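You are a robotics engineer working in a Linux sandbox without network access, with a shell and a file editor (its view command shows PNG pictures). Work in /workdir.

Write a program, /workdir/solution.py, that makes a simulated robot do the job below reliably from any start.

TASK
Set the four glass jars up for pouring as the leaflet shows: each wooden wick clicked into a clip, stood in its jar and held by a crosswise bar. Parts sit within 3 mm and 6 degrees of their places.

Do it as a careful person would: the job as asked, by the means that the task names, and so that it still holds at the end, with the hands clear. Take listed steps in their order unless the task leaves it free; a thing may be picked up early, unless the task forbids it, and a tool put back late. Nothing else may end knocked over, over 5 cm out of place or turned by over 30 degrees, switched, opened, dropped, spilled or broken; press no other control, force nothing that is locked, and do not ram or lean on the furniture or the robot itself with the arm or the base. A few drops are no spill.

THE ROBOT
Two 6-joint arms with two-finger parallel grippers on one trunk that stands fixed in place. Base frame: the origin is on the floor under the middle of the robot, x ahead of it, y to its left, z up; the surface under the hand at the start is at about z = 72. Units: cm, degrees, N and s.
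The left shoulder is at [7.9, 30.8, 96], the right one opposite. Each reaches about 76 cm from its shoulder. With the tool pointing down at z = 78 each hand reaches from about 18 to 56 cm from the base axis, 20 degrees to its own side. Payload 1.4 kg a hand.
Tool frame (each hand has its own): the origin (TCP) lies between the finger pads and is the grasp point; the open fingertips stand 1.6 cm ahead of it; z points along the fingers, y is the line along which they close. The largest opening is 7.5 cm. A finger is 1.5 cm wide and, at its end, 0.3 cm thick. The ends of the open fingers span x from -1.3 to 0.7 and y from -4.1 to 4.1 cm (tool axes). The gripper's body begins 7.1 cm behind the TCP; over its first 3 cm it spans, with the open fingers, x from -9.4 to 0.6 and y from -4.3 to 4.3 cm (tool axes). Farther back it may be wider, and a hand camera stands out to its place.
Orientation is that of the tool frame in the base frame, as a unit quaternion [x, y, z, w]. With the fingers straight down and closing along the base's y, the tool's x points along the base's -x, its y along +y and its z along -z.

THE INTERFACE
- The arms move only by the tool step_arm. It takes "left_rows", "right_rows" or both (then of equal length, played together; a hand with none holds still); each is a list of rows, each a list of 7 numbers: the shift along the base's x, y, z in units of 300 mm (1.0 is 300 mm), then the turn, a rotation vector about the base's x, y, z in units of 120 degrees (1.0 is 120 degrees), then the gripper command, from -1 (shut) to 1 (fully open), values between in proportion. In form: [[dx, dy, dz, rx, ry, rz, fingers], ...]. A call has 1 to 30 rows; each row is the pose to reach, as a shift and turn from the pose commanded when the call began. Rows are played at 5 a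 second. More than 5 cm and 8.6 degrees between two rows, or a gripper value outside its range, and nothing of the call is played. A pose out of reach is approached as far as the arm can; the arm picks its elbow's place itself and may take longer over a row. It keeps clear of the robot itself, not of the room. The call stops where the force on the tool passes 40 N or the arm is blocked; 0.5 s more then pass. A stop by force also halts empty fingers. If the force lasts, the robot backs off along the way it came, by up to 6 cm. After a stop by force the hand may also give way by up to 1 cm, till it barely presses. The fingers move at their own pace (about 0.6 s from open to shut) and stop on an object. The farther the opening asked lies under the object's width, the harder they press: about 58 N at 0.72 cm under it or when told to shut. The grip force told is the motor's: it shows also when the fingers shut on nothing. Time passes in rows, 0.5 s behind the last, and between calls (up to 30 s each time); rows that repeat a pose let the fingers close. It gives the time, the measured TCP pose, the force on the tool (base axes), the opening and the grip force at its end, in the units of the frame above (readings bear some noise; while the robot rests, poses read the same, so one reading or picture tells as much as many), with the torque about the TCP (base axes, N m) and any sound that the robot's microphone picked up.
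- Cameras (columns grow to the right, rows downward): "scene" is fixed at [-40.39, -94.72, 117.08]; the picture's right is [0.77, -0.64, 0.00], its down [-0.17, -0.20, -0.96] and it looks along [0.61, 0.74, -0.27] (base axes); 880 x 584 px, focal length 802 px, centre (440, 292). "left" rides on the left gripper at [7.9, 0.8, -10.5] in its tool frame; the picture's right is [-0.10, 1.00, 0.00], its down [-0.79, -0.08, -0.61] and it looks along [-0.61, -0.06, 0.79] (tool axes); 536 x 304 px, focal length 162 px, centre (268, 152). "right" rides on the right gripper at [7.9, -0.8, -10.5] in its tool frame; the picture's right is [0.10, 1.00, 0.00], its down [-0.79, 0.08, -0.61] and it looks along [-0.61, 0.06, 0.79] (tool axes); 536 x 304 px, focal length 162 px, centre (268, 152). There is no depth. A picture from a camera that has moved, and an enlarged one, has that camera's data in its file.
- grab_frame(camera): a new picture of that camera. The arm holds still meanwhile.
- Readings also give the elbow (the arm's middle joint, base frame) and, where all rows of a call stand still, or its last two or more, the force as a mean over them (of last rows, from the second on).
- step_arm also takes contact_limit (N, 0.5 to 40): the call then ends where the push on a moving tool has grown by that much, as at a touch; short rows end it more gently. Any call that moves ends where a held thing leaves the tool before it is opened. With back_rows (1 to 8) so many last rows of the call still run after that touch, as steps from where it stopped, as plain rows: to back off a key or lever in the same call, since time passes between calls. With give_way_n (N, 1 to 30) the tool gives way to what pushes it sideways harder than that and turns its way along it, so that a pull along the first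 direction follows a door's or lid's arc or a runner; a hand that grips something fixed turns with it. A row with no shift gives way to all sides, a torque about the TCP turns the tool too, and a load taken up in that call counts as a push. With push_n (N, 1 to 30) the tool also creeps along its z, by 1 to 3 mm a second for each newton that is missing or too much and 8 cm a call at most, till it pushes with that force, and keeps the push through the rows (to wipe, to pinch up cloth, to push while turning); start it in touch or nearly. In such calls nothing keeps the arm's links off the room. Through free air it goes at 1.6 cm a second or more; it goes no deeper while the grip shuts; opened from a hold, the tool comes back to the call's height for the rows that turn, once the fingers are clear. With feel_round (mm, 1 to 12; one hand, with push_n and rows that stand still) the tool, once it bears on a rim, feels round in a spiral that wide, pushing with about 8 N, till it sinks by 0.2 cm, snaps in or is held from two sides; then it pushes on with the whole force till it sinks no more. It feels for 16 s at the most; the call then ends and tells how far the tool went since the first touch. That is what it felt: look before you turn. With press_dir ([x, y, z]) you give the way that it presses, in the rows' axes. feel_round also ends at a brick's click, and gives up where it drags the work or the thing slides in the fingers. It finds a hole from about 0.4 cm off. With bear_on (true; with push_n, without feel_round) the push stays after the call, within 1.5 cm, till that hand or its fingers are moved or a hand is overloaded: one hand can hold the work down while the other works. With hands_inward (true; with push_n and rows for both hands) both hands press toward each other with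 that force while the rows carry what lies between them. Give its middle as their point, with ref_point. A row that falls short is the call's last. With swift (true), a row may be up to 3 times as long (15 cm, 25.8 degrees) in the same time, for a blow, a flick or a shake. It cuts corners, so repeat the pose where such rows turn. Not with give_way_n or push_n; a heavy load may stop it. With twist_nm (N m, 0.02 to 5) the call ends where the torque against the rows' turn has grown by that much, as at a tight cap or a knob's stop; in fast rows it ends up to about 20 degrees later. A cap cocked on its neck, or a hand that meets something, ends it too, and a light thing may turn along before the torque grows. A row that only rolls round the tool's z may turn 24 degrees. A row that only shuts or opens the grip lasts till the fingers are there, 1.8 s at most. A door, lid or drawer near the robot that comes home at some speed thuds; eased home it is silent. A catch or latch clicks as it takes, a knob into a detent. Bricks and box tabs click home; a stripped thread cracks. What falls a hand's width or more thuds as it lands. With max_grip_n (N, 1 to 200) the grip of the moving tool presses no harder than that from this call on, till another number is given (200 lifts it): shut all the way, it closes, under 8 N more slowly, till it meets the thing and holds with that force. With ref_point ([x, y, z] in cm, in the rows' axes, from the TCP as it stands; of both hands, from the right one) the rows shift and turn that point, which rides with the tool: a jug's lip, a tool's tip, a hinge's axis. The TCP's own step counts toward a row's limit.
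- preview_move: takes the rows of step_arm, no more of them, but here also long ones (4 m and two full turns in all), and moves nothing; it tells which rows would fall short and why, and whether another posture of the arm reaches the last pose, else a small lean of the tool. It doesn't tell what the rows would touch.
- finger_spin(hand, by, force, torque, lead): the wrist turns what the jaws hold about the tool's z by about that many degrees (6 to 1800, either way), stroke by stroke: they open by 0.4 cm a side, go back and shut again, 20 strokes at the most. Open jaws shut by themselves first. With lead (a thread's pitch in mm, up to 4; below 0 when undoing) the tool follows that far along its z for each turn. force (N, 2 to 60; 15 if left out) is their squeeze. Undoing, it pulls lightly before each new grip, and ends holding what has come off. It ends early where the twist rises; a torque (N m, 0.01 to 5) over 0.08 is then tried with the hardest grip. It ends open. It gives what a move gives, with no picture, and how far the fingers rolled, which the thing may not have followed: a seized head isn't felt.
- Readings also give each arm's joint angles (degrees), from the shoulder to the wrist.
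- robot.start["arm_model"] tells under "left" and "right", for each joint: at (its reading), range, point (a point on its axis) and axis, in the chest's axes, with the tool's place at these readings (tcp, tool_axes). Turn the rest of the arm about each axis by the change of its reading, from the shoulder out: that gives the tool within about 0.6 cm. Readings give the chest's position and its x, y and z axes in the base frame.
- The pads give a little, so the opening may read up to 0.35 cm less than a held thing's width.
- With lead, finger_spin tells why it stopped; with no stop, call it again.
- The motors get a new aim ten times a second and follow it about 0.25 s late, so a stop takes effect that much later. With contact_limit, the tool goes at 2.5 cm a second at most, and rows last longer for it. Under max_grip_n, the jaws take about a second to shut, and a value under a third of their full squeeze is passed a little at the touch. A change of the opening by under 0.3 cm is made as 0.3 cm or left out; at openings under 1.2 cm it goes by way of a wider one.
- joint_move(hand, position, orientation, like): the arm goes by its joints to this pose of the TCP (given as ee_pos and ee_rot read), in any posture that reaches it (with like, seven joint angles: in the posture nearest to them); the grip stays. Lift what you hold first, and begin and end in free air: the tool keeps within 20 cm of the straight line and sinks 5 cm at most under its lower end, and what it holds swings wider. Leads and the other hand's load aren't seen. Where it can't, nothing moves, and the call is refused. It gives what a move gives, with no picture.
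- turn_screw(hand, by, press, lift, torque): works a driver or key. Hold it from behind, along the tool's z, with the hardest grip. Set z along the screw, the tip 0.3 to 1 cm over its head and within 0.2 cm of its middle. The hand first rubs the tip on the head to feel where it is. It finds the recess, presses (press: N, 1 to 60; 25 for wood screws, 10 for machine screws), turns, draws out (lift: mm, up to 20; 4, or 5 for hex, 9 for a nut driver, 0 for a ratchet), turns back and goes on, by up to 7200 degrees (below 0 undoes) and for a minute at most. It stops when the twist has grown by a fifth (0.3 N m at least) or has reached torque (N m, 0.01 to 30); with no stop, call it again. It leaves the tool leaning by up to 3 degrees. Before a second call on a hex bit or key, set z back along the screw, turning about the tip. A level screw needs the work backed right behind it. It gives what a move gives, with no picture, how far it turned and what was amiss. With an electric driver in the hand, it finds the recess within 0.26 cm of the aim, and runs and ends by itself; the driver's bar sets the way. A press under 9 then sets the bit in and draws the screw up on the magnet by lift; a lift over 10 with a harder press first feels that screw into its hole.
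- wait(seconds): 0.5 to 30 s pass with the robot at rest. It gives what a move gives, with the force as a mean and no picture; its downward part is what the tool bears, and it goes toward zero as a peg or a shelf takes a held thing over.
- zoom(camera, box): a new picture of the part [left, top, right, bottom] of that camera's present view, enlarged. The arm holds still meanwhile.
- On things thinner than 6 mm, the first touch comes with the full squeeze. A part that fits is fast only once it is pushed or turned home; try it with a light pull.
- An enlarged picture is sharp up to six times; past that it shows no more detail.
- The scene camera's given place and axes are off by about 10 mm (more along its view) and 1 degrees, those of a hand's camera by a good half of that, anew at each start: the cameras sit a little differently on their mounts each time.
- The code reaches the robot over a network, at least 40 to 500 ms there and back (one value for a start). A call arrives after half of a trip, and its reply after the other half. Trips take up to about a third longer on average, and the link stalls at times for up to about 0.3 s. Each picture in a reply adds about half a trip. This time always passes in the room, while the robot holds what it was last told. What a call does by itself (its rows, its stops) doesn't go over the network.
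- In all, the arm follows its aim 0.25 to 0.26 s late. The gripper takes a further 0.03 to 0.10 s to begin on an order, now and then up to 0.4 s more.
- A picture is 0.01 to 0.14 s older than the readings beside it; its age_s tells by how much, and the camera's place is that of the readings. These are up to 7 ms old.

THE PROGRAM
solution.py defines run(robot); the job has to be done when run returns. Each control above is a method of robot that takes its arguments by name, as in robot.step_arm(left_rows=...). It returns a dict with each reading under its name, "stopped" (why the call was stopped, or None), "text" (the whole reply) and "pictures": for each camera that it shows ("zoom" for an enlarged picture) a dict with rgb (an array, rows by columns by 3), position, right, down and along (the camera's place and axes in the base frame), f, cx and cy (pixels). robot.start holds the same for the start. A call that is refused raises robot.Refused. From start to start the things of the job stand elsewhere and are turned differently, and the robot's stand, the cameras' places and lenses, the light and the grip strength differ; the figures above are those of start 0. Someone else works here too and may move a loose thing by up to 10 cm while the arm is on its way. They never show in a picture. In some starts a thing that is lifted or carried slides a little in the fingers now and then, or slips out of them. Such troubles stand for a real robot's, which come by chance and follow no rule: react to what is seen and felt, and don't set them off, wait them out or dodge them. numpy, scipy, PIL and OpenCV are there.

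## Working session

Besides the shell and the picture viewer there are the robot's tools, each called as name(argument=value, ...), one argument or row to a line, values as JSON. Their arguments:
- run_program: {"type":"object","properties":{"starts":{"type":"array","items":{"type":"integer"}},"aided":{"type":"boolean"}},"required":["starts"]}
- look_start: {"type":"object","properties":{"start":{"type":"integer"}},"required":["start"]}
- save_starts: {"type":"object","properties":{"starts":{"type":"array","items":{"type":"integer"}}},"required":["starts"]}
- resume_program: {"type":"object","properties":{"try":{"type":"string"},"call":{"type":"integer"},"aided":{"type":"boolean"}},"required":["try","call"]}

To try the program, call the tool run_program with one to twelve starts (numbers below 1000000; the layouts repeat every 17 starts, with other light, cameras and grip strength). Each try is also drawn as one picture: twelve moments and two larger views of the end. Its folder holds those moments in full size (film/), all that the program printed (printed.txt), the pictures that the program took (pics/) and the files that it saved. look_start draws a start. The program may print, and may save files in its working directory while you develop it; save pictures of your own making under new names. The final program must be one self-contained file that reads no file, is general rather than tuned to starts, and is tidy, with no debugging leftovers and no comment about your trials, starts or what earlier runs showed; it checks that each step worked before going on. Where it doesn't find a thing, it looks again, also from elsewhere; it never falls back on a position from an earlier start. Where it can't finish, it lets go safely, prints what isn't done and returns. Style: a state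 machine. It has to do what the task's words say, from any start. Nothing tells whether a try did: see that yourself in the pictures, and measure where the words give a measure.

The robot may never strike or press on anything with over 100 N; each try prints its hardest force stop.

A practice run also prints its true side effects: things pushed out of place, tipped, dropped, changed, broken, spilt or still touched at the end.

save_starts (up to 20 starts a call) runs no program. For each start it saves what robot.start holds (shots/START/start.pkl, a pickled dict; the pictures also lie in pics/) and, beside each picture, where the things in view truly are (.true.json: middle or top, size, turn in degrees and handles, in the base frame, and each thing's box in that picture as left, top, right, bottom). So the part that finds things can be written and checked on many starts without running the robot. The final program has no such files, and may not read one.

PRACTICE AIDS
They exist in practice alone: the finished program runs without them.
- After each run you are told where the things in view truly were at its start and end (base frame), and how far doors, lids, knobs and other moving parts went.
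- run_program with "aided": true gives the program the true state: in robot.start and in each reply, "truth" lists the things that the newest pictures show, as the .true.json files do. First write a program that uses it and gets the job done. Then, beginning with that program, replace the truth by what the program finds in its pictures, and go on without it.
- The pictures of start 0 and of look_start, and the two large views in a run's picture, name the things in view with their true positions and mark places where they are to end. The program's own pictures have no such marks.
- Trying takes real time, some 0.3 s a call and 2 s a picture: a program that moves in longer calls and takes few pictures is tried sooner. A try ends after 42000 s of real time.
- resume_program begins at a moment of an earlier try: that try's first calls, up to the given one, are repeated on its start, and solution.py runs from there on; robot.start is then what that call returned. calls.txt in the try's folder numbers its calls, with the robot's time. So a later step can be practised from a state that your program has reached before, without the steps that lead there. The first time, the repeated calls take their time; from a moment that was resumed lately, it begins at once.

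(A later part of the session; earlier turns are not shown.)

```bash
cd /workdir && cat src/job.py
```

```text
class Job:
    """The state machine. Each state is a method that gives the next state."""
    STEPS = ((JAR, (3, 2, 1, 0)), (STALK, (0, 1, 2, 3)), (BAR, (0, 1, 2, 3)))

    def __init__(self, robot):
        self.robot = robot
        self.left, self.right = self.hands = Hand(robot, "left"), Hand(robot, "right")
        self.scene = Scene()
        self.sight, self.planner = Sight(self.scene), Planner(self.scene, self.hands)
        self.hand = self.thing = self.grasp = self.kind = self.pocket = self.target = None
        self.troubles = 0

    def run(self):
        state = self.begin
        while state:
            note('==', state.__name__, DBG.clock)  #D
            try:
                state = state()
            except Trouble as trouble:
                note('TROUBLE', str(trouble))  #D
                print(trouble)
                self.troubles += 1
                state = self.recover

    # Moving about

    def travel(self, hand, goal, opening=None, skip=()):
        """Go to a pose over whatever stands in the way."""
        for other in self.hands:
            if other is not hand and apart(other.place, self.parking(other)) > 8:
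                self.cross(other, self.parking(other), None, ())
        self.cross(hand, goal, opening, skip)

    def cross(self, hand, goal, opening, skip):
        start, points = hand.place, hand_points(max(hand.width, opening or 0))
        if hand.load:
            points = np.vstack([points, apply(hand.held, hull_points(hand.load.kind))])
        speed, skip = 14 if hand.load else 24, [hand.load, *skip]
        for height in min(start[2, 3], goal[2, 3]) + np.arange(0, 24, 1.5):
            ways = [raised(end, max(height - end[2, 3], 0)) for end in (start, goal)]
            turning = gap(*ways)
            clouds = [apply(moved(ways[0], turning * s), points) for s in np.linspace(0, 1, 4 + int(apart(*ways) / 1.5))]
            if min(min(self.scene.clearance(cloud, skip), cloud[:, 2].min() - TABLE - 2) for cloud in clouds[1:-1]) > 1.0:
                break
        note('travel', hand.side, pz(goal @ pose(DOWN)), 'height', height, 'q', np.degrees(hand.solve(goal)[0]).round())  #D
        goals = [way for way, end in zip(ways, (start, goal)) if way[2, 3] > end[2, 3] + 0.3]
        hand.go(*goals, goal, speed=speed, opening=opening)

    def parking(self, hand):
        return pose(tool_axes(), (28, 1.08 * hand.shoulder[1], TABLE + 26))

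    def overlook(self, centre, hands=None, distance=34.0):
        """Bring a hand's camera over a point. Gives that hand."""
        options = []
        for hand in hands or self.hands:
            for yaw in (0, hand.bearing(pose(None, centre))):
                for lean in (0, 10, 20, 30):
                    axes = tool_axes(yaw, lean)
                    place = pose(axes, centre - axes @ (distance * unit((-0.25, 0, 1)) + hand.mount[:3, 3]))
                    options.append((hand.strain(place) + lean / 15 + abs(yaw) / 60 + 100 * bool(hand.load), hand, place))
        cost, hand, place = min(options, key=lambda option: option[0])
        if math.isinf(cost):
            raise Trouble("no hand can look there")
        self.travel(hand, place, None if hand.load else Arm.FULL)
        return hand

    def steer(self, point, target, within, measure, landing=False):
        """Look and trim in turn, till a point of the tool is over the target."""
        for attempt in range(5):
            measure()
            error = np.linalg.norm(self.hand.miss(point(), target(), landing))
            note('steer', error, self.hand.miss(point(), target(), landing))  #D
            if error < within * (1 + 0.2 * attempt):
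                return
            self.hand.trim(point(), target(), 0.7 * within, landing)
        if error > 2.5 * within:
            raise Trouble("the hand does not settle over its aim")

    def anchor(self, base, half=0.0):
        if not self.sight.anchor(self.hand, base, half):
            raise Trouble(f"the {base.kind.name} is not seen where it was")

    def see(self, thing, half=0.0):
        if not self.sight.find(self.hand, thing, half):
            self.scene.things.remove(thing)
            raise Trouble(f"a {thing.kind.name} is not where it was")

    def see_load(self):
        if not self.sight.see_load(self.hand):
            raise Trouble(f"the {self.thing.kind.name} is not seen in the hand")

    def let_go(self):
        hand, thing = self.hand, self.thing
        hand.relax()
        hand.grip(thing.kind.width + min(thing.kind.opening - thing.kind.width, 1.2 if thing.kind is JAR else 9), 5)
        thing.place, hand.load = hand.carried, None
        self.scene.things.append(thing)
        hand.go(raised(hand.place, thing.kind.hover), speed=7)

    def press(self):
        """Push the held wick down ever harder. True once it snaps."""
        hand, foot, q = self.hand, self.hand.held[:3, 3], self.hand.q
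        for force in (8, 12, 16, 20, 24, 28):
            hand.bear(q, foot, [force - 2, force, force])
            if snapped := "snap" in hand.heard:
                break
        note('pressed', force, snapped, hand.force, np.degrees(hand.q - q))  #D
        hand.bear(q, foot, [0.6 * force, 0.3 * force, 0])
        snapped = snapped or "snap" in hand.heard
        hand.relax()
        return snapped

    # States

    def begin(self):
        """Calibrate the cameras; find the jig, the mat and the wicks."""
        scene, sight = self.scene, self.sight
        for hand, y in ((self.left, 30), (self.right, -17)):
            hand.go(pose(tool_axes(), (33, y, TABLE + 28)), speed=24)
            hand.calibrate()
        found = {}
        for hand, kind, guess in ((self.left, JIG, upright(45, 18, TABLE, -90)), (self.right, KIT, upright(50, -15, TABLE, 0))):
            found[kind] = sight.discover(hand, kind, guess, (18, 22))
        scene.jig, scene.kit = Thing(JIG, found[JIG]), Thing(KIT, found[KIT])
        scene.things += [Thing(WICK, scene.kit.place @ shift(0, y, MAT)) for y in Kit.SLOTS]
        centre = apply(scene.kit.place, (-11.5, 0, 0))
        self.hand = self.overlook(centre, [self.right])
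        self.anchor(scene.kit, 3)
        view = self.hand.look()
        fit = locate(view, JIG.shape, scene.jig.place, JIG.spread, 3.5, (-6, -3, 0, 3, 6))
        show('tie', view, (JIG.shape, fit.place)); note('tie', fit.score, deg(gap(scene.jig.place, fit.place)))  #D
        if fit.score > 0.6:
            place = upright(*fit.place[:2, 3], TABLE, heading(fit.place))
            between = moved(place, gap(place, scene.jig.place) / 2)
            change = between @ inverse(place)
            self.left.mend(between @ inverse(scene.jig.place) @ self.left.place)
            self.right.mend(change @ self.right.place)
            scene.jig.place = between
            scene.move_base(scene.kit, change @ scene.kit.place)
        sight.scan(self.hand, centre, (BAR, CLIP))
        return self.choose

    def choose(self):
        """Take the leaflet's next step that is not done yet, and the easiest thing for it."""
        scene = self.scene
        todo = [(kind, pocket) for kind, order in self.STEPS for pocket in order if not scene.seated(kind, pocket)]
        if not todo:
            return self.finish
        self.kind, self.pocket = todo[0]
        things, clips = scene.loose(self.kind), [clip for clip in scene.loose(CLIP) if tilt(clip.place) < 4]
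        if self.kind is STALK and not things:
            things = scene.loose(WICK)
        if not things:
            return self.search
        cost, self.hand, self.thing, self.grasp = self.planner.fetching(things, self.pocket, clips)
        if math.isinf(cost) and self.kind is STALK:
            cost, self.hand, self.thing, self.grasp = self.planner.fetching(scene.loose(CLIP), self.pocket)
        if math.isinf(cost):
            return self.search
        note('chosen', self.pocket, self.hand.side, self.thing.kind.name, cost, pz(self.thing.place), 'lean', tilt(self.grasp @ pose(DOWN)))  #D
        return self.pull if self.thing.kind is WICK else self.fetch

    def search(self):
        scene = self.scene
        self.searches = getattr(self, 'searches', 0) + 1
        if self.searches > 3:
            return self.finish
        if self.kind is JAR:
            centre, kinds = apply(scene.jig.place, (-8, 0, 0)) + (0, 22, 0), (JAR,)
        else:
            centre, kinds = apply(scene.kit.place, (-11.5, 0, 0)), (BAR, CLIP)
        self.hand = self.overlook(centre, None, 36)
        self.anchor(scene.base_near(pose(None, centre)), 3)
        self.sight.scan(self.hand, centre, kinds)
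        return self.choose

    def fetch(self):
        """Take a thing that stands free."""
        hand, thing, kind, scene = self.hand, self.thing, self.thing.kind, self.scene
        self.travel(hand, raised(thing.place @ self.grasp, kind.hover), kind.opening)
        anchored = self.sight.anchor(hand, scene.base_near(thing.place), 2.5) if kind is not JAR else False
        self.see(thing, 2.5)
        if kind is JAR:
            thing.place = hand.level(thing.place, TABLE + 0.4)
        if np.linalg.norm(gap(hand.place, raised(thing.place @ self.grasp, kind.hover)) / np.repeat([0.4, 0.04], 3)) > 1:
            hand.go(raised(thing.place @ self.grasp, kind.hover), speed=10)
            self.see(thing, 0.8)
        hand.go(thing.place @ self.grasp)
        point = apply(inverse(self.grasp), kind.hold * Z)
        self.steer(lambda: point, lambda: apply(thing.place, kind.hold * Z), 0.15 if kind is STALK else 0.2, lambda: self.see(thing))
        note('grasp error', deg(gap(thing.place @ self.grasp, hand.place)))  #D
        hand.held = inverse(hand.place) @ thing.place
        hand.grip(0, 6, max_grip_n=kind.force)
        self.take()
        hand.go(raised(hand.place, 2.5), speed=5)
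        self.see_load()
        return self.deliver

    def take(self):
        """The fingers have shut on the thing, which now lies square between them."""
        hand, thing = self.hand, self.thing
        if abs(hand.width - thing.kind.width) > 0.7:
            raise Trouble(f"the fingers did not shut on the {thing.kind.name}")
        error = gap(inverse(self.grasp), hand.held)
        hand.held = moved(inverse(self.grasp), error * (1, 0, 1, 0, 1, 0))
        hand.load, thing.pocket = thing, None
        self.scene.things.remove(thing)

    def pull(self):
        """Draw a wick out of the rack, square to its slot."""
        hand, wick, kit = self.hand, self.thing, self.scene.kit
        goal = wick.place @ self.grasp
        self.travel(hand, raised(goal, WICK.hover), WICK.opening)
        self.anchor(kit, 2.5)
        hand.go(raised(goal, WICK.hover - 0.6), speed=8)
        self.anchor(kit)
        hand.go(goal)
        self.anchor(kit)
        if np.linalg.norm(gap(hand.place, goal)[3:]) > math.radians(1.0):
            hand.go(goal)
        point = apply(inverse(self.grasp), 2 * Z)
        self.steer(lambda: point, lambda: apply(wick.place, 2 * Z), 0.1, lambda: self.anchor(kit))
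        note('grasp error', deg(gap(goal, hand.place)))  #D
        hand.held = inverse(hand.place) @ wick.place
        hand.grip(0, 5, max_grip_n=WICK.force)
        self.take()
        hand.go(raised(hand.place, 4.5), speed=4, free=False)
        self.anchor(kit)
        self.see_load()
        return self.click

    def click(self):
        """Push the wick into a clip till it snaps."""
        hand, scene = self.hand, self.scene
        clips = [clip for clip in scene.loose(CLIP) if tilt(clip.place) < 4]
        cost, place, clip = self.planner.clicking(hand, self.thing, inverse(hand.held), clips)
        if math.isinf(cost):
            raise Trouble("no clip lies ready")
        clip.place = place

        def over(height):
            return hand.bringing(raised(upright(*clip.place[:3, 3], heading(clip.place)), Clip.BASE + height))

        def foot():
            return hand.held[:3, 3]

        self.travel(hand, over(3.4))
        self.anchor(scene.kit, 2.5)
        self.see(clip, 2.5)
        self.see_load()
        for attempt in range(5):
            hand.go(over(1.8))
            self.steer(foot, lambda: clip.place[:3, 3], 0.15, lambda: self.see(clip))
            hand.go(over(0.85), speed=3, free=False)
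            self.steer(foot, lambda: apply(clip.place, 0.45 * Z), 0.08, lambda: self.see(clip), True)
            hand.land(foot(), clip.place[2, 3] + Clip.BASE)
            offset = self.sight.slit_offset(hand, clip)
            if abs(offset[0]) < 0.22 and abs(offset[1]) < 0.15 and offset[2] < 0.55 and self.press():
                break
        else:
            hand.go(over(3.4))
            clip.failures += 1
            raise Trouble("the wick did not click")
        scene.things.remove(clip)
        self.thing.kind, hand.held = STALK, hand.held @ shift(0, 0, -Clip.BASE)
        hand.go(raised(hand.place, 2.5), speed=5)
        self.see_load()
        return self.deliver

    def deliver(self):
        """Decide whether this hand takes its load to the pocket or sets it down for the other."""
        hand, thing, grasp = self.hand, self.thing, inverse(self.hand.held)
        cost, self.target = (math.inf, None) if thing.kind is CLIP else self.planner.seating(hand, thing, grasp, self.pocket)
        note('seating', cost)  #D
        if cost < Planner.RELAY + 0.5:
            return self.install
        other, spot = self.planner.relaying(hand, thing, grasp, self.pocket)
        note('relaying', other)  #D
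        if cost < other + Planner.RELAY:
            return self.install
        if spot is None:
            raise Trouble(f"there is no place for the {thing.kind.name}")
        self.target = spot
        return self.set_down

    def set_down(self):
        hand, thing, base = self.hand, self.thing, self.scene.base_near(self.target)
        self.travel(hand, hand.bringing(raised(self.target, 2.5)))
        self.anchor(base, 2.5)
        self.see_load()
        hand.go(hand.bringing(raised(self.target, 0.5)))
        self.anchor(base)
        hand.land(hand.held[:3, 3], self.target[2, 3])
        note('landed', deg(gap(self.target, hand.carried)))  #D
        self.let_go()
        self.see(thing, 1.0)
        return self.choose

    def install(self):
        """Put the load in its place at the pocket."""
        hand, thing, kind, jig, seat = self.hand, self.thing, self.thing.kind, self.scene.jig, self.target

        def over(height):
            return hand.bringing(raised(seat, height))

        def foot():
            return hand.held[:3, 3]

        def measure():
            self.anchor(jig)

        self.travel(hand, over(kind.entry + 1.5), skip=[t for t in self.scene.things if t.pocket == self.pocket and kind is BAR])
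        self.anchor(jig, 2.5)
        self.see_load()
        hand.go(over(kind.entry + 0.5))
        if kind is JAR:
            self.steer(foot, lambda: apply(seat, (kind.entry - 0.1) * Z), 0.07, measure, True)
            hand.land(foot(), seat[2, 3] + kind.entry - 0.4, 1.0)
            note('entered', deg(gap(seat, hand.carried)))  #D
            hand.go(over(-0.25), speed=2.5, free=False)
        elif kind is STALK:
            self.steer(foot, lambda: seat[:3, 3], 0.4, measure)
            hand.go(over(0.5))
            self.steer(foot, lambda: seat[:3, 3], 0.08, measure, True)
            hand.land(foot(), seat[2, 3], 1.5)
        else:
            stalk = self.scene.seated(STALK, self.pocket)
            self.steer(foot, lambda: apply(stalk.place, Stalk.HEIGHT * Z), 0.13, measure)
            hand.go(over(1.1), speed=3, free=False)
            self.steer(foot, lambda: apply(seat, 0.4 * Z), 0.08, measure, True)
            hand.land(foot(), seat[2, 3], 1.5)
        measure()
        self.sight.see_load(hand)
        error = gap(seat, hand.carried)
        note('seated', deg(error), hand.force)  #D
        if error[2] > 0.4:
            hand.go(over(kind.entry + 1.5), speed=4)
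            raise Trouble(f"the {kind.name} does not go down to its place")
        thing.pocket = self.pocket
        self.let_go()
        return self.inspect

    def inspect(self):
        """See that the thing sits at its place."""
        thing = self.thing
        self.anchor(self.scene.jig)
        self.see(thing, 0.6)
        error = gap(self.scene.seat(thing.kind, self.pocket), thing.place)
        askew = 0 if thing.kind is JAR else wrap(heading(thing.place) - heading(self.scene.jig.place) - 90, 180)
        note('RESULT', thing.kind.name, self.pocket, error[:3], tilt(thing.place), askew)  #D
        thing.done = np.linalg.norm(error[:3]) < 0.25 and tilt(thing.place) < 4 and abs(askew) < 4
        if not thing.done:
            raise Trouble(f"the {thing.kind.name} does not sit right")
        return self.choose

    def recover(self):
        return self.finish

    def finish(self):
        print("finished")
        return None


def run(robot):
    robot = Spy(robot)  #D
    Job(robot).run()
```

```bash
cd /workdir && cat src/view.py src/shape.py src/hand.py
```

```text
class View:
    """A picture with its camera, whose axes are right, down and along."""

    def __init__(self, picture, eye=None):
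        self.rgb = np.asarray(picture["rgb"])
        axes = np.array([picture["right"], picture["down"], picture["along"]], float).T
        self.told = pose(Rotation.from_matrix(axes).as_matrix(), picture["position"])
        self.eye = self.told if eye is None else eye
        self.f, self.centre = picture["f"], np.array([picture["cx"], picture["cy"]], float) - 0.5
        self.size = np.array(self.rgb.shape[1::-1])
        self.tone = np.log(self.rgb.astype(np.float32) + 24)
        self.hidden = np.zeros(self.rgb.shape[:2], np.uint8)
        self.blurs = {}

    def project(self, points):
        local = (np.asarray(points, float) - self.eye[:3, 3]) @ self.eye[:3, :3]
        return local[..., :2] / np.maximum(local[..., 2:], 1e-3) * self.f + self.centre

    def rays(self, pixels):
        flat = (np.asarray(pixels, float) - self.centre) / self.f
        return np.concatenate([flat, np.ones(flat.shape[:-1] + (1,))], -1) @ self.eye[:3, :3].T

    def on_level(self, pixels, height):
        rays = self.rays(pixels)
        return self.eye[:3, 3] + rays * (height - self.eye[2, 3]) / np.minimum(rays[..., 2:], -1e-3)

    def scale(self, point):
        """Pixels per centimetre at a point."""
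        return self.f / np.maximum((np.asarray(point) - self.eye[:3, 3]) @ self.eye[:3, 2], 1.0)

    def shows(self, pixels, margin=3):
        inside = np.all((pixels >= margin) & (pixels <= self.size - 1 - margin), -1)
        at = np.clip(pixels, 0, self.size - 1).round().astype(int)
        return inside & (self.hidden[at[..., 1], at[..., 0]] == 0)

    def hide(self, corners, margin=0.1):
        """Leave out what a convex body covers."""
        corners = corners[(corners - self.eye[:3, 3]) @ self.eye[:3, 2] > 0.5]
        if len(corners) > 2:
            hull = cv2.convexHull(np.clip(self.project(corners), -9999, 9999).round().astype(np.int32))
            cv2.fillConvexPoly(self.hidden, hull, 1)
            cv2.polylines(self.hidden, [hull], True, 1, 1 + 2 * round(margin * float(self.scale(corners.mean(0)))))

    def soft(self, blur):
        if blur not in self.blurs:
            self.blurs[blur] = cv2.GaussianBlur(self.tone, (0, 0), blur)
        return self.blurs[blur]


def sample(image, pixels):
    """The image's values at an array of pixels."""
    flat = np.asarray(pixels, np.float32).reshape(-1, 2)
    count = len(flat)
    flat = np.concatenate([flat, np.zeros((-count % 512, 2), np.float32)]).reshape(-1, 512, 2)
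    values = cv2.remap(image, flat, None, cv2.INTER_LINEAR, borderMode=cv2.BORDER_REPLICATE)
    return values.reshape((-1,) + image.shape[2:])[:count].reshape(np.shape(pixels)[:-1] + image.shape[2:])


class Shape:
    """Points along the edges of a thing, and the convex blocks that hide them."""

    def __init__(self, step, cell=0.1, middle=(0, 0, 0)):
        self.step, self.cell, self.middle = step, cell, np.array(middle, float)
        self.blocks, self.corners = [], np.zeros((0, 3))
        self.points, self.tangents = np.zeros((0, 3)), np.zeros((0, 3))

    def add(self, points, tangents):
        self.points = np.vstack([self.points, points])
        self.tangents = np.vstack([self.tangents, np.broadcast_to(tangents, np.shape(points))])

    def edge(self, a, b, step=None):
        self.add(*segment(a, b, step or self.step))

    def loop(self, corners, step=None):
        for a, b in zip(corners, np.roll(corners, -1, 0)):
            self.edge(a, b, step)

    def block(self, corners):
        self.blocks.append(np.unique(ConvexHull(corners).equations.round(6), axis=0))
        self.corners = np.vstack([self.corners, corners])

    def clear(self, points, eye):
        """Which points no block hides from the eye."""
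        seen = np.ones(len(points), bool)
        way = eye - points
        way /= np.linalg.norm(way, axis=1, keepdims=True)
        for planes in self.blocks:
            depth = points @ planes[:, :3].T + planes[:, 3] + 0.004
            slope = way @ planes[:, :3].T
            slope = np.where(np.abs(slope) < 1e-9, 1e-9, slope)
            cross = -depth / slope
            enter = np.where(slope < 0, cross, 0).max(1)
            seen &= np.maximum(enter, 0) >= np.where(slope > 0, cross, 1e9).min(1)
        return seen

    def outline(self, eye):
        seen = self.clear(self.points, eye)
        return self.points[seen], self.tangents[seen]


def segment(a, b, step):
    a, b = np.asarray(a, float), np.asarray(b, float)
    count = max(1, round(np.linalg.norm(b - a) / step))
    return a + np.outer((np.arange(count) + 0.5) / count, b - a), np.tile(unit(b - a), (count, 1))


def circle(x, y, z, radius, count):
    angles = (np.arange(count) + 0.5) * 2 * np.pi / count
    c, s = np.cos(angles), np.sin(angles)
    return np.c_[x + radius * c, y + radius * s, np.full(count, z)], np.c_[-s, c, 0 * c]


def rectangle(x0, x1, y0, y1, z):
    return np.array([(x0, y0, z), (x1, y0, z), (x1, y1, z), (x0, y1, z)], float)


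def cuboid(x0, x1, y0, y1, z0, z1):
    return np.vstack([rectangle(x0, x1, y0, y1, z0), rectangle(x0, x1, y0, y1, z1)])


def traces(view, shape, place):
    """The edge points that a view shows of a thing: own points, pixels and normals."""
    points, tangents = shape.outline(apply(inverse(place), view.eye[:3, 3]))
    world = apply(place, points)
    pixels = view.project(world)
    along = view.project(apply(place, points + 0.01 * tangents)) - pixels
    length = np.linalg.norm(along, axis=1)
    keep = view.shows(pixels) & (length > 0.002 * view.scale(world))
    along = along[keep] / length[keep, None]
    return points[keep], pixels[keep], np.c_[-along[:, 1], along[:, 0]]


def edges_near(view, pixels, normals, reach, blur):
    """For each pixel the steps in colour along its normal: offsets and strengths."""
    offsets = np.arange(-math.ceil(reach) - 2, math.ceil(reach) + 2.5, 0.5)
    along = np.c_[normals[:, 1], -normals[:, 0]]
    spots = pixels[:, None] + offsets[None, :, None] * normals[:, None]
    profile = sum(sample(view.soft(blur), spots + k * along[:, None]) for k in (-2, -1, 0, 1, 2)) / 5
    slope = np.linalg.norm(profile[:, 2:] - profile[:, :-2], axis=2) * view.shows(spots[:, 1:-1], 1)
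    left, middle, right = slope[:, :-2], slope[:, 1:-1], slope[:, 2:]
    peak = (middle > left) & (middle >= right) & (left > 0) & (right > 0)
    fine = 0.25 * (left - right) / np.minimum(left - 2 * middle + right, -1e-9)
    strength = np.where(peak, middle * blur, 0)
    order = np.argsort(-strength, 1)[:, :4]
    return np.take_along_axis(offsets[2:-2] + fine * peak, order, 1), np.take_along_axis(strength, order, 1)


class Fit:
    """A thing's pose as fitted to pictures, the share of its edges that were seen, and its scatter."""

    def __init__(self, place, score=0.0, count=0, scatter=None):
        self.place, self.score, self.count, self.scatter = place, score, count, scatter


def track(views, shape, guess, spread, reaches=(8, 4, 2), start=None):
    """Fit a shape's edges to the views. spread: how far guess may be off (3 cm, 3 degrees; outer axes)."""
    prior = np.diag(1 / (np.asarray(spread, float) * np.r_[1, 1, 1, np.radians([1, 1, 1])]) ** 2)
    place = guess if start is None else start
    for reach in reaches:
        found = []
        for view in views:
            points, pixels, normals = traces(view, shape, place)
            if len(points):
                offsets, strengths = edges_near(view, pixels, normals, reach, 0.8 if reach < 6 else 1.2)
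                found.append((view, points, pixels, normals, offsets, strengths / (strengths + 0.03)))
        if sum(len(f[1]) for f in found) < 8:
            return Fit(place)
        for width in np.geomspace(reach * 0.6, max(reach * 0.25, 0.6), 5):
            matrix, vector, votes = prior.copy(), prior @ gap(place, guess), []
            for view, points, pixels, normals, offsets, strengths in found:
                world = apply(place, points)
                misses = offsets - np.sum((view.project(world) - pixels) * normals, 1)[:, None]
                weights = strengths ** 2 * np.exp(-0.5 * (misses / width) ** 2)
                nearest = weights.argmax(1)[:, None]
                miss, weight = (np.take_along_axis(a, nearest, 1)[:, 0] for a in (misses, weights))
                local = (world - view.eye[:3, 3]) @ view.eye[:3, :3]
                pull = np.c_[normals, -np.sum(normals * local[:, :2], 1) / local[:, 2]] * view.f / local[:, 2:]
                pull = pull @ view.eye[:3, :3].T
                rows = np.c_[pull, np.cross(world - place[:3, 3], pull)]
                trust = weight / (1.5 + width) ** 2
                matrix += rows.T @ (rows * trust[:, None])
                vector += rows.T @ (trust * miss)
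                votes.append(np.max(strengths * np.exp(-0.5 * (misses / 0.9) ** 2), 1))
            place = moved(place, np.linalg.solve(matrix, vector))
    votes = np.concatenate(votes)
    return Fit(place, votes.sum() / max(len(votes), 0.2 * len(shape.points)), len(votes), np.linalg.inv(matrix))


def sweep(view, shape, guess, half, yaws, cell, count):
    """Places within half of guess, turned by yaws, where the picture's edges match the shape's."""
    middle, kernels = apply(guess, shape.middle), []
    for yaw in yaws:
        place = pose(turn(Z, yaw) @ guess[:3, :3], guess[:3, 3])
        points, tangents = shape.outline(apply(inverse(place), view.eye[:3, 3]))
        ends = [apply(place, p) - view.eye[:3, 3] for p in (points, points + 0.01 * tangents)]
        a, b = (view.eye[:2, 3] + e[:, :2] * (middle[2] - view.eye[2, 3]) / np.minimum(e[:, 2:], -2) for e in ends)
        angle = 2 * np.arctan2(*(b - a).T[::-1])
        kernels.append((place, np.round((a - middle[:2]) / cell).astype(int), -np.c_[np.cos(angle), np.sin(angle)]))
    size = max(np.abs(k[1]).max() for k in kernels)
    span = np.ceil(np.broadcast_to(half, 2) / cell).astype(int)
    xs, ys = (middle[i] + cell * np.arange(-span[i] - size, span[i] + size + 1) for i in (0, 1))
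    pixels = view.project(np.stack(np.broadcast_arrays(xs[None, :], ys[:, None], middle[2]), -1))
    flat = sample(view.soft(float(np.clip(round(0.5 * cell * float(view.scale(middle)), 1), 0.6, 4))), pixels)
    gx, gy = (cv2.Sobel(flat, cv2.CV_32F, *order) / 8 for order in ((1, 0), (0, 1)))
    power = np.sum(gx * gx + gy * gy, 2)
    field = np.dstack([np.sum(gx * gx - gy * gy, 2), np.sum(2 * gx * gy, 2)]) / (power + 0.04 ** 2)[..., None]
    field = cv2.GaussianBlur((field * view.shows(pixels, 2)[..., None]).astype(np.float32), (0, 0), 0.7)
    scores = []
    for _, cells, weights in kernels:
        kernel = np.zeros((2 * size + 1, 2 * size + 1, 2), np.float32)
        np.add.at(kernel, (cells[:, 1] + size, cells[:, 0] + size), weights / len(cells))
        scores.append(cv2.matchTemplate(field, kernel, cv2.TM_CCORR))
    scores = np.array(scores)
    peaks = np.argwhere(scores == ndimage.maximum_filter(scores, (3, 5, 5)))
    peaks = peaks[np.argsort(-scores[tuple(peaks.T)])[:count]]
    return [Fit(shift((i - span[0]) * cell, (j - span[1]) * cell, 0) @ kernels[k][0], scores[k, j, i])
            for k, j, i in peaks]


def candidates(view, shape, guess, spread, half, yaws=(0,), count=4, cell=None):
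    """Fits of a shape within half of guess."""
    scale = float(view.scale(apply(guess, shape.middle)))
    cell = cell or max(shape.cell, 1.2 / scale)
    reach = float(np.clip(2.5 * cell * scale, 5, 12))
    return [track([view], shape, rough.place, spread, (reach, 0.5 * reach + 1, 3, 2))
            for rough in sweep(view, shape, guess, half, yaws, cell, count)]


def best(fits):
    return max(fits, key=lambda fit: fit.score)


def locate(view, shape, guess, spread, half=0.0, yaws=(0,), count=4):
    """The best fit of a shape at guess or within half of it."""
    fits = [track([view], shape, guess, spread, (10, 6, 3, 2))]
    return best(fits + (candidates(view, shape, guess, spread, half, yaws, count) if half else []))


class Hand(Arm):
    """An arm with its camera, and the thing that it holds (load) at a pose in the tool frame (held)."""
    WRIST = (-4.3, 0.0, -24.0)

    def __init__(self, robot, side):
        super().__init__(robot, side)
        self.wide = View(robot.start["pictures"][side])
        self.mount = inverse(self.place) @ self.wide.eye
        self.shoulder = np.r_[self.chain.points[0, :2], self.chain.points[1, 2]]
        self.load, self.held = None, None

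    def look(self, points=None, margin=1.0, hide=()):
        """A picture, enlarged so that it just holds the points, without the gripper and the bodies to hide."""
        eye = self.place @ self.mount
        if points is None:
            picture = self.robot.grab_frame(camera=self.side)["pictures"][self.side]
        else:
            self.wide.eye, size = eye, self.wide.size
            pixels = self.wide.project(points).reshape(-1, 2)
            pad = margin * float(self.wide.scale(np.reshape(points, (-1, 3)).mean(0)))
            low, high = np.clip(pixels.min(0) - pad, 0, size), np.clip(pixels.max(0) + pad, 0, size)
            half = size / 2 * np.clip(np.max((high - low) / size), 1 / 6, 1)
            middle = np.clip((low + high) / 2, half, size - half)
            box = np.r_[middle - half, middle + half].tolist()
            picture = self.robot.zoom(camera=self.side, box=box)["pictures"]["zoom"]
        view = View(picture, eye)
        if hide is not None:
            for corners in [apply(self.place, block) for block in gripper_blocks(self.width)] + list(hide):
                view.hide(corners)
        return view

    def calibrate(self):
        """Find how the camera sits on the hand from the outlines of the open fingers."""
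        pivot = pose(None, self.mount[:3, 3])
        shape, spread = Fingers(self.width, pivot[:3, 3]), (0.7,) * 6
        views = [self.look(apply(self.place @ pivot, shape.points), 1.0, None)]
        views += [self.look(apply(self.place, (-0.5, side * self.width / 2, 0.0)), 3.2, None) for side in (-1, 1)]
        for view in views:
            view.eye = self.mount
        fits = [track(views[:1], shape, pivot, spread, (12,), shift(x, y, 0) @ pivot)
                for x in np.arange(-1, 1.1, 0.5) for y in np.arange(-1.5, 1.6, 0.5)]
        fits = sorted(fits, key=lambda fit: -fit.score)[:4]
        fit = best([track(views[:1], shape, pivot, spread, (8, 4, 2), fit.place) for fit in fits])
        fit = track(views, shape, pivot, spread, (4, 2, 2), fit.place)
        note('calibrate', self.side, fit.score, deg(gap(pivot, fit.place)))  #D
        if fit.score > 0.5:
            self.mount = pivot @ inverse(fit.place) @ self.mount
        return fit.score > 0.5

    def level(self, seen, height):
        """A thing seen at this pose stands upright at this height: mend the hand's pose. Gives the thing's."""
        before = self.place
        after = pose(rot(np.cross(seen[:3, 2], Z)) @ before[:3, :3], before[:3, 3])
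        thing = after @ inverse(before) @ seen
        self.mend(raised(after, height - thing[2, 3]))
        return upright(*thing[:2, 3], height, heading(thing))

    @property
    def carried(self):
        """The pose of the load."""
        return self.place @ self.held

    def bringing(self, place):
        """The pose of the tool that puts the load at this pose."""
        return place @ inverse(self.held)

    def bearing(self, place):
        return math.degrees(math.atan2(*(place[:2, 3] - self.shoulder[:2])[::-1]))

    def stretch(self, place):
        """How far the wrist lies from the shoulder at a pose of the tool."""
        return float(np.linalg.norm(apply(place, self.WRIST) - self.shoulder))

    def strain(self, place):
        """How awkward a pose of the tool is for the arm; infinite if it is out of reach."""
        if self.stretch(place) > 54:
            return math.inf
        q, left = self.chain.solve(place, Chain.REST)
        room = np.degrees(np.minimum(q - self.chain.limits[:, 0], self.chain.limits[:, 1] - q))
        if left > 0.05 or room.min() < 5 or room[2] < 28:
            return math.inf
        return float(np.sum((np.maximum(np.array([25, 25, 64, 25, 25, 25]) - room, 0) / 18) ** 2))
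```

```bash
cd /workdir && cat src/models.py src/sight.py src/dbg.py
```

```text
TABLE = 72.0
MAT = 0.8


class Jar(Shape):
    """A glass from some height up. Only its outline and the near halves of its mouth and floor show well."""
    RADIUS, HEIGHT, FLOOR = 2.8, 6.8, 0.45

    def __init__(self, low=0.0):
        super().__init__(0.3, 0.14, (0, 0, self.HEIGHT))
        for z, radius in ((self.HEIGHT, self.RADIUS), (self.HEIGHT, 2.5), (self.FLOOR, 2.5), (0.25, self.RADIUS)):
            self.add(*circle(0, 0, z, radius, 48))
        self.halves, self.low = np.repeat([-1, 1, 1, 1], 48), low
        self.corners = np.vstack([circle(0, 0, z, 2.9, 12)[0] for z in (0, self.HEIGHT)])

    def outline(self, eye):
        seen = np.sum((eye - self.points)[:, :2] * self.points[:, :2], 1) * self.halves > -4
        seen &= self.points[:, 2] > self.low
        parts = [(self.points[seen], self.tangents[seen])]
        toward = math.atan2(eye[1], eye[0])
        aside = math.acos(min(1.0, self.RADIUS / max(np.hypot(*eye[:2]), 1e-6)))
        for angle in (toward - aside, toward + aside) if aside > 0.3 else ():
            x, y = self.RADIUS * math.cos(angle), self.RADIUS * math.sin(angle)
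            parts.append(segment((x, y, self.low + 0.3), (x, y, 6.6), 0.35))
        return np.vstack([p[0] for p in parts]), np.vstack([p[1] for p in parts])


class Jig(Shape):
    """The board, x along its row of pockets, with jars in the filled ones."""
    POCKETS = 8.2 * np.array([-1.5, -0.5, 0.5, 1.5])
    TOP, FLOOR = 2.8, 1.03
    JAR = Jar(TOP - FLOOR)

    def __init__(self, filled=()):
        super().__init__(0.8, 0.25, (0, 0, self.TOP))
        self.filled = filled
        self.loop(rectangle(-17.2, 17.2, -5, 5, self.TOP))
        self.loop(rectangle(-17.2, 17.2, -5, 5, 0.3))
        self.block(cuboid(-17.2, 17.2, -5, 5, 0.3, 2.7))
        for k, x in enumerate(self.POCKETS):
            self.add(*circle(x, 0, 2.7, 2.84, 40))
            if k in filled:
                self.block(np.vstack([circle(x, 0, z, 2.8, 12)[0] for z in (self.TOP, self.FLOOR + Jar.HEIGHT)]))

    def outline(self, eye):
        parts = [super().outline(eye)]
        for k, x in enumerate(self.POCKETS):
            if k in self.filled:
                points, tangents = self.JAR.outline(eye - (x, 0, self.FLOOR))
                points, seen = points + (x, 0, self.FLOOR), np.arange(len(points)) % 2 == 0
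            else:
                points, tangents = circle(x, 0, self.FLOOR + 0.07, 2.78, 30)
                mouth = points + (eye - points) * (self.TOP - self.FLOOR) / (eye[2] - self.FLOOR)
                seen = np.hypot(mouth[:, 0] - x, mouth[:, 1]) < 2.74
            parts.append((points[seen], tangents[seen]))
        return np.vstack([p[0] for p in parts]), np.vstack([p[1] for p in parts])


class Kit(Shape):
    """The mat with the wick rack on its far edge; the origin lies under the rack's middle."""
    SLOTS = np.array([8.1, 2.7, -2.7, -8.1])
    NEAR, FAR, SIDE, TOP = -19.55, 1.5, 11.14, 3.25

    def __init__(self):
        super().__init__(0.7, 0.25, (0, 0, MAT))
        for z in (MAT, self.TOP):
            self.loop(rectangle(-1.62, 1.62, -10.82, 10.82, z))
        self.block(cuboid(-1.62, 1.62, -10.82, 10.82, MAT, self.TOP))
        for y in (-10.82, -5.4, 0, 5.4, 10.82):
            self.edge((-1.62, y, MAT), (-1.62, y, self.TOP), 0.5)
            if abs(y) < 6:
                self.edge((-1.62, y, self.TOP), (1.62, y, self.TOP), 0.5)
        for z in (0.1, 0.7):
            self.loop(rectangle(self.NEAR, self.FAR, -self.SIDE, self.SIDE, z))
        self.block(cuboid(self.NEAR, self.FAR, -self.SIDE, self.SIDE, 0.1, 0.7))


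class Wick(Shape):
    """The wooden strip from some height up; it stands upright with its width along x."""
    LENGTH, HALF, THIN = 9.5, 0.65, 0.06

    def __init__(self, low=0.0):
        super().__init__(0.2, 0.05, (0, 0, (low + self.LENGTH) / 2))
        corners = rectangle(-self.HALF, self.HALF, -self.THIN, self.THIN, low)
        for x, y, z in corners:
            self.edge((x, y, z), (x, y, self.LENGTH), 0.25)
        self.loop(rectangle(-self.HALF, self.HALF, -self.THIN, self.THIN, self.LENGTH), 0.12)
        if not low:
            self.loop(corners, 0.12)
        self.block(cuboid(-self.HALF, self.HALF, -self.THIN, self.THIN, low, self.LENGTH))


class Clip(Shape):
    """A plate with two fins that flare at the top; the slit runs along x."""
    BASE, REST = 0.1, 0.2

    def __init__(self):
        super().__init__(0.15, 0.06, (0, 0, 0.3))
        self.loop(rectangle(-1.1, 1.1, -0.9, 0.9, self.BASE), 0.1)
        self.block(cuboid(-1.1, 1.1, -0.9, 0.9, 0, self.BASE))
        section = [(0.064, 0), (0.064, 0.626), (0.29, 1.225), (0.427, 1.217), (0.192, 0.796), (0.192, 0)]
        for side in (-1, 1):
            ends = [np.array([(x, side * y, self.BASE + z) for y, z in section]) for x in (-0.758, 0.758)]
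            self.block(np.vstack([end[[0, 1, 4, 5]] for end in ends]))
            self.block(np.vstack([end[1:5] for end in ends]))
            for a, b in zip(*ends):
                self.edge(a, b)
            for end in ends:
                self.loop(end)


class Stalk(Clip):
    """A wick that is clicked into its clip."""
    HEIGHT = Clip.BASE + Wick.LENGTH

    def __init__(self):
        super().__init__()
        wick = Wick(0.7)
        self.add(wick.points + self.BASE * Z, wick.tangents)
        self.block(cuboid(-Wick.HALF, Wick.HALF, -Wick.THIN, Wick.THIN, self.BASE, self.HEIGHT))


class Bar(Shape):
    """A slab with a slot, on two feet; its length runs along x."""
    SLAB, TOP = 0.7, 1.6

    def __init__(self):
        super().__init__(0.25, 0.1, (0, 0, self.TOP))
        self.loop(rectangle(-3.8, 3.8, -1.1, 1.1, self.TOP))
        self.loop(rectangle(-0.783, 0.783, -0.129, 0.129, self.TOP), 0.13)
        self.loop(rectangle(-1.12, 1.12, -0.5, 0.5, self.SLAB))
        self.block(cuboid(-3.8, 3.8, -1.1, 1.1, self.SLAB, self.TOP))
        foot = [(3.8, self.TOP), (3.8, 0), (2.99, 0), (2.72, 0.35), (2.72, self.SLAB)]
        for y in (-1.1, 1.1):
            self.edge((-2.72, y, self.SLAB), (2.72, y, self.SLAB))
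        for side in (-1, 1):
            faces = [np.array([(side * x, y, z) for x, z in foot]) for y in (-1.1, 1.1)]
            self.block(np.vstack(faces))
            for face in faces:
                for a, b in zip(face, face[1:]):
                    self.edge(a, b)
            for i in (1, 2):
                self.edge(faces[0][i], faces[1][i])


class Fingers(Shape):
    """The fingers' outlines as their own camera sees them, in the tool frame less an origin."""

    def __init__(self, width, origin):
        super().__init__(0.12)
        outer = [(0.65, 0.22, 1.46), (0.65, 0.29, 1.16), (0.65, 0.70, -1.19), (0.65, 2.44, -5.34)]
        inner = [(-0.57, 0, 1.46), (-1.33, 0, 0.66), (-1.73, 0, 0.16), (-2.42, 0, -0.84), (-4.0, 0, -3.34)]
        tip = [(0.65, 0.03, 1.59), (0.65, 0.15, 1.59)]
        for side in (-1, 1):
            for line, step in ((outer, None), (inner, None), (tip, 0.02)):
                points = np.array([(x, side * (y + width / 2), z) for x, y, z in line]) - origin
                    self.edge(a, b, step)


def gripper_blocks(width):
    """The convex parts of a gripper, in its tool frame."""
    sections = [(1.62, -0.6, 0.25), (0.66, -1.4, 0.42), (-1.19, -2.7, 0.75), (-5.34, -5.4, 2.5), (-7.1, -6.6, 3.0)]
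    blocks = [cuboid(-9.4, 0.65, -4.8, 4.8, -10.5, -7.0)]
    for side in (-1, 1):
        rings = [rectangle(x, 0.66, side * width / 2, side * (width / 2 + thick), z) for z, x, thick in sections]
        blocks += [np.vstack(pair) for pair in zip(rings, rings[1:])]
    return blocks


def hand_points(width):
    """Points all over a gripper, its camera and its wrist, in the tool frame."""
    points = []
    for z in (1.5, 0.6, -0.5, -1.6, -2.8, -4.2, -5.6):
        far, thick = np.interp(-z, [-1.62, 1.19, 5.34], [-0.6, -2.7, -5.4]), np.interp(-z, [-1.62, 1.19, 5.34], [0.25, 0.75, 2.5])
        points += [(x, side * (width / 2 + thick), z) for x in np.linspace(far, 0.65, 3) for side in (-1, 1)]
    points += [(x, y, z) for x in np.linspace(-9.4, 0.6, 5) for y in (-4.8, -2.4, 0, 2.4, 4.8) for z in (-7.1, -10.1)]
    points += [(x, y, -11.5) for x in (3, 5) for y in (-1.5, 1.5)]
    points += [(x, y, z) for x in (6.4, 8.2, 10) for y in (-2.6, 0, 2.6) for z in (-9.3, -13.3)]
    return np.vstack([points] + [circle(0, 0, z, 4, 8)[0] for z in (-14, -19)])


@dataclass(eq=False)
class Kind:
    """How one sort of thing is seen and handled. Lengths in cm, in the thing's own frame."""
    name: str
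    shape: Shape
    bulk: tuple                 # half length, half width, rounding and height
    spread: tuple               # how far a pose that was seen before may be off
    turns: tuple = (0, 180)     # turns about its z that leave it the same
    hold: float = 0.0           # height of the grip
    pad: float = 0.0            # where on the fingers, ahead of the TCP
    width: float = 0.0
    opening: float = 0.0
    force: float = 200.0
    hover: float = 0.0          # how far over the grip the fingers are clear of it
    seat: float = 0.0           # height of its place over a pocket's floor
    entry: float = 0.0          # how far over that place it first meets something

    def grasp(self, yaw, lean):
        axes = tool_axes(yaw, lean)
        return pose(axes, self.hold * Z - self.pad * axes[:, 2])


JAR = Kind("jar", Jar(), (0, 0, 2.8, 6.8), (1, 1, 0.7, 2.5, 2.5, 0.01), tuple(range(0, 360, 20)),
           hold=5.3, width=5.6, opening=7.3, force=30, hover=4.8, entry=1.7)
WICK = Kind("wick", Wick(), (0.65, 0, 0.5, 9.5), (0.15, 0.3, 0.1, 1.5, 1.5, 1.5),
            hold=8.9, width=0.1, opening=2.4, hover=3.8)
CLIP = Kind("clip", Clip(), (1.1, 0.9, 0, 1.3), (1, 1, 0.4, 5, 5, 5),
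            hold=1.3, pad=0.9, width=1.2, opening=2.9, force=20, hover=3.0)
STALK = Kind("clipped wick", Stalk(), (0.65, 0.3, 0.5, 9.6), (1, 1, 0.3, 2, 2, 4),
             hold=9.0, width=0.1, opening=2.4, hover=3.8, seat=Jar.FLOOR, entry=Jar.HEIGHT - Jar.FLOOR)
BAR = Kind("bar", Bar(), (3.8, 1.1, 0, 1.6), (1, 1, 0.5, 5, 5, 4),
           hold=1.25, pad=0.9, width=2.2, opening=3.7, force=30, hover=4.6, seat=Jar.HEIGHT - Bar.SLAB, entry=3.45)
JIG = Kind("jig", Jig(), (17.2, 5, 0, Jig.TOP), (2, 2, 1.5, 3, 3, 3))
KIT = Kind("mat", Kit(), (1.62, 10.82, 0, Kit.TOP), (2, 2, 1.5, 3, 3, 3))


class Sight:
    """Finds the things with the hands' cameras and keeps the scene and the hands' poses true."""
    GOOD = 0.52
    RESTS = {BAR: [pose(turn(X, roll), (0, y, z)) for roll, y, z in
                   ((22, 0, 0.4), (-22, 0, 0.4), (90, 0.8, 1.1), (-90, -0.8, 1.1), (180, 0, 1.6))],
             CLIP: [pose(turn(axis, side * 25), (0, 0, 0.4)) for axis in (X, Y) for side in (-1, 1)]}

    def __init__(self, scene):
        self.scene = scene

    def look(self, hand, points=None, margin=1.0):
        """A picture without the hand's load."""
        return hand.look(points, margin, [apply(hand.carried, hand.load.kind.shape.corners)] if hand.load else [])

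    def shape_of(self, kind, place):
        """What shows of a thing at this pose."""
        scene = self.scene
        if kind is JIG:
            return Jig([thing.pocket for thing in scene.things if thing.kind is JAR and thing.pocket is not None])
        if kind is JAR and distances(apply(place, [Z]), scene.jig.place, JIG.bulk)[0] == 0:
            return Jig.JAR
        return kind.shape

    def discover(self, hand, kind, guess, half):
        """Search widely for the jig or the mat. Gives its pose, or None."""
        view = self.look(hand)
        shape = self.shape_of(kind, guess)
        fits = candidates(view, shape, guess, (3, 3, 1.5, 4, 4, 5), half, range(-48, 49, 4) if kind is JIG else range(-24, 25, 4), 14, 0.7)
        for fit in fits if kind is KIT else ():
            grid = np.mgrid[Kit.NEAR + 1:-2:1.0, 1 - Kit.SIDE:Kit.SIDE:1.0, MAT:1].reshape(3, -1).T
            pixels = view.project(apply(fit.place, grid))
            tones = sample(view.tone, pixels[view.shows(pixels)])
            fit.score *= min(1.0, 0.35 + np.sum(tones[:, 2] > tones[:, 0]) / max(len(tones), 100))
        fit = best(fits)
        show('discover', view, (shape, fit.place))  #D
        note('discover', kind.name, fit.score, fit.count, pz(fit.place), np.sort([f.score for f in fits])[-4:])  #D
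        return hand.level(fit.place, TABLE) if fit.score > 0.6 and tilt(fit.place) < 9 else None

    def anchor(self, hand, base, half=0.0):
        """Mend the hand's pose by the jig or the mat. False if too little of it is seen."""
        view, shape = self.look(hand, base.corners, 1.5), self.shape_of(base.kind, base.place)
        fit = locate(view, shape, base.place, base.kind.spread, half, (-4, 0, 4))
        if fit.score < 0.62:
            fit = best([fit] + candidates(view, shape, base.place, base.kind.spread, 3.5, (-6, -3, 0, 3, 6), 8, 0.4))
        place = base.place @ inverse(fit.place) @ hand.place
        show('anchor', view, (shape, fit.place))  #D
        note('anchor', hand.side, base.kind.name, fit.score, fit.count, deg(gap(hand.place, place)), 'sd', deg(np.sqrt(np.diag(fit.scatter))) if fit.count else None)  #D
        if fit.score < self.GOOD or np.linalg.norm(gap(hand.place, place) / np.repeat([5, 0.16], 3)) > 1:
            return False
        hand.mend(place)
        return True

    def rest(self, view, kind, fit):
        """Try whether a thing lies tilted or on its side, or else stands flat on the ground."""
        flat = upright(*fit.place[:2, 3], self.scene.ground(fit.place[:3, 3]), heading(fit.place))
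        if fit.score < 0.7:
            for rest in self.RESTS.get(kind, ()):
                guess = raised(flat, TABLE - flat[2, 3]) @ rest
                fit = best([fit] + candidates(view, kind.shape, guess, kind.spread, 1.2, (-8, 0, 8), 2))
        if kind in (CLIP, STALK) and tilt(fit.place) < 5 and abs(fit.place[2, 3] - flat[2, 3]) < 0.5:
            level = track([view], kind.shape, flat, (1, 1, 0.05, 0.5, 0.5, 5), (4, 2, 2), fit.place)
            fit = level if level.score > fit.score - 0.05 else fit
        return fit

    def find(self, hand, thing, half=0.0):
        """See a thing again, within half of where it was. False if it is not there."""
        kind, view = thing.kind, self.look(hand, thing.corners, 0.8 + half)
        shape = self.shape_of(kind, thing.place)
        fit = locate(view, shape, thing.place, kind.spread, half, (0,) if kind is JAR else (-6, 0, 6))
        if thing.pocket is None and (half or kind in (CLIP, STALK)):
            fit = self.rest(view, kind, fit)
        show('find ' + kind.name, view, (shape, fit.place))  #D
        note('find', kind.name, fit.score, fit.count, deg(gap(thing.place, fit.place)), 'at', pz(fit.place))  #D
        if fit.score > self.GOOD:
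            thing.place = fit.place
        return fit.score > self.GOOD

    def see_load(self, hand):
        """See how the load sits in the fingers. False if it is not seen there."""
        kind = hand.load.kind
        view = hand.look(apply(hand.carried, kind.shape.corners), 1.2)
        spread = kind.spread if kind is WICK else np.minimum(kind.spread, (0.5, 0.5, 0.5, 3, 3, 2))
        shape = self.shape_of(kind, hand.carried)
        fit = locate(view, shape, hand.carried, spread)
        if fit.score < 0.62 and kind is not WICK:
            fit = locate(view, shape, hand.carried, kind.spread, 1.2)
        show('load', view, (shape, fit.place))  #D
        note('load', kind.name, fit.score, fit.count, deg(gap(hand.carried, fit.place)), 'width', hand.width)  #D
        if fit.score > 0.45:
            hand.held = inverse(hand.place) @ fit.place
        return fit.score > 0.45

    def slit_offset(self, hand, clip):
        """Where the foot of the held wick has come to rest, in the clip's frame."""
        view = self.look(hand, clip.corners, 0.8)
        fit = locate(view, CLIP.shape, clip.place, (1, 1, 0.3, 1.5, 1.5, 3))
        show('slit', view, (CLIP.shape, fit.place), (WICK.shape, hand.carried))  #D
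        foot, eye = (apply(inverse(fit.place), p[:3, 3]) for p in (hand.carried, view.eye))
        note('slit', fit.score, foot, foot + (eye - foot) * (Clip.REST - foot[2]) / (eye[2] - foot[2]), deg(gap(fit.place, hand.carried))[3:])  #D
        return foot if foot[2] > 0.55 else foot + (eye - foot) * (Clip.REST - foot[2]) / (eye[2] - foot[2])

    def scan(self, hand, centre, kinds):
        """Note all things of these kinds that lie round a point."""
        views = [self.look(hand, centre + rectangle(x - 6, x + 6, y - 9, y + 9, 0), 2.5) for x in (-6, 6) for y in (-9, 9)]
        views.append(self.look(hand, centre + rectangle(-12, 12, -18, 18, 0), 2))
        for kind in kinds:
            tile, yaws = {JAR: (9, (0,)), BAR: (9, range(0, 180, 6))}.get(kind, (6, range(0, 180, 15)))
            rough = []
            for x, y in np.mgrid[tile / 2 - 13.5:13.5:tile, tile / 2 - 18:18:tile].reshape(2, -1).T:
                point = centre + (x, y, 0)
                guess = upright(*point[:2], self.scene.ground(point), 0)
                middle = apply(guess, kind.shape.middle)
                view = min(views[:4], key=lambda v: np.abs(v.project(middle) / v.size - 0.5).max())
                cell = 1.3 * max(kind.shape.cell, 1.2 / float(view.scale(middle)))
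                rough += sweep(view, kind.shape, guess, tile / 2, yaws, cell, 3)
            found = []
            for fit in sorted(rough, key=lambda fit: -fit.score)[:20]:
                if all(apart(fit.place, other.place) > 1.8 for other in found):
                    corners = apply(fit.place, kind.shape.corners)
                    view = max(views, key=lambda v: v.shows(v.project(corners)).mean() + v.f / 1e4)
                    hopeful, fit = fit.score > 0.4, track([view], kind.shape, fit.place, kind.spread, (6, 4, 2))
                    fit = self.rest(view, kind, fit) if hopeful or fit.score > 0.45 else fit
                    if fit.score > self.GOOD:
                        found.append(fit)
            for fit in found:
                self.note(kind, fit.place)
            note('scan', kind.name, [(round(float(f.score), 2), pz(f.place).round(1).tolist()) for f in found])  #D
            show('scan', views[4], *[(kind.shape, f.place) for f in found])  #D

    def note(self, kind, place):
        """Enter a thing into the scene, unless it is known."""
        middle = apply(place, kind.shape.middle)[None]
        for thing in self.scene.things:
            if distances(middle, thing.place, thing.kind.bulk)[0] < 0.7 and (thing.kind is not JAR or kind is JAR):
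                if thing.kind is kind and not thing.done:
                    thing.place = place
                return
        self.scene.things.append(Thing(kind, place))

import pickle
np.set_printoptions(precision=2,suppress=True,linewidth=200)
class DBG:
    n=0; calls=0; robot=None; f=None; clock=0
def deg(g): return np.r_[g[:3],np.degrees(g[3:])]
def pz(t): return np.r_[t[:3,3],np.degrees(np.cross(Z,t[:3,2])[:2]),heading(t)]
def note(*a):
    if DBG.f is None: DBG.f=open('dbg.txt','w')
    print('[%d c%d]'%(DBG.n,DBG.calls),*[round(float(x),2) if isinstance(x,(float,np.floating)) else x for x in a],file=DBG.f,flush=True)
def pack(view): return dict(rgb=view.rgb,eye=view.eye,f=view.f,centre=view.centre,hidden=view.hidden,told=view.told)
def show(name,view,*items,keep=True):
    DBG.n+=1; im=view.rgb[:,:,::-1].copy()
    for (shape,place),col in zip(items,[(0,255,0),(255,255,0),(0,255,255),(255,0,255)]*9):
        for u in traces(view,shape,place)[1]: cv2.circle(im,tuple(int(round(x*16)) for x in u),8,col,-1,cv2.LINE_AA,4)
    cv2.putText(im,'%d %s'%(DBG.n,name),(4,298),0,0.5,(0,255,255),1)
    cv2.imwrite('d%03d.jpg'%DBG.n,im,[1,90])
    if keep:
        d=pack(view); d['rgb']=cv2.imencode('.png',view.rgb)[1]; d['hidden']=cv2.imencode('.png',view.hidden)[1]
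        with open('views.pkl','ab') as f: pickle.dump((DBG.n,name,d,[(type(s).__name__,p) for s,p in items]),f)
class Spy:
    def __init__(s,robot): s.r=robot; s.start=robot.start; s.Refused=robot.Refused; s.calls=0; s.truth=robot.start.get('truth')
    def __getattr__(s,name):
        def call(**k):
            o=getattr(s.r,name)(**k); s.calls+=1; DBG.clock=o.get('clock',DBG.clock); DBG.calls=s.calls
            if o.get('truth'): s.truth=o['truth']
            odd=[l[:200] for l in o['text'].split('\n') if l.strip() and not l.startswith(('clock','left_','right_','chest','left joints','right joints'))]
            if o['stopped'] or (odd and name not in ('zoom','grab_frame')) or [l for l in odd if 'sound' in l or 'hear' in l]: note('REPLY',name,o['stopped'],odd,[k for k in o if not k.startswith(('clock','left_','right_','chest','text','stopped','pictures','truth'))])
            return o
        return call
```

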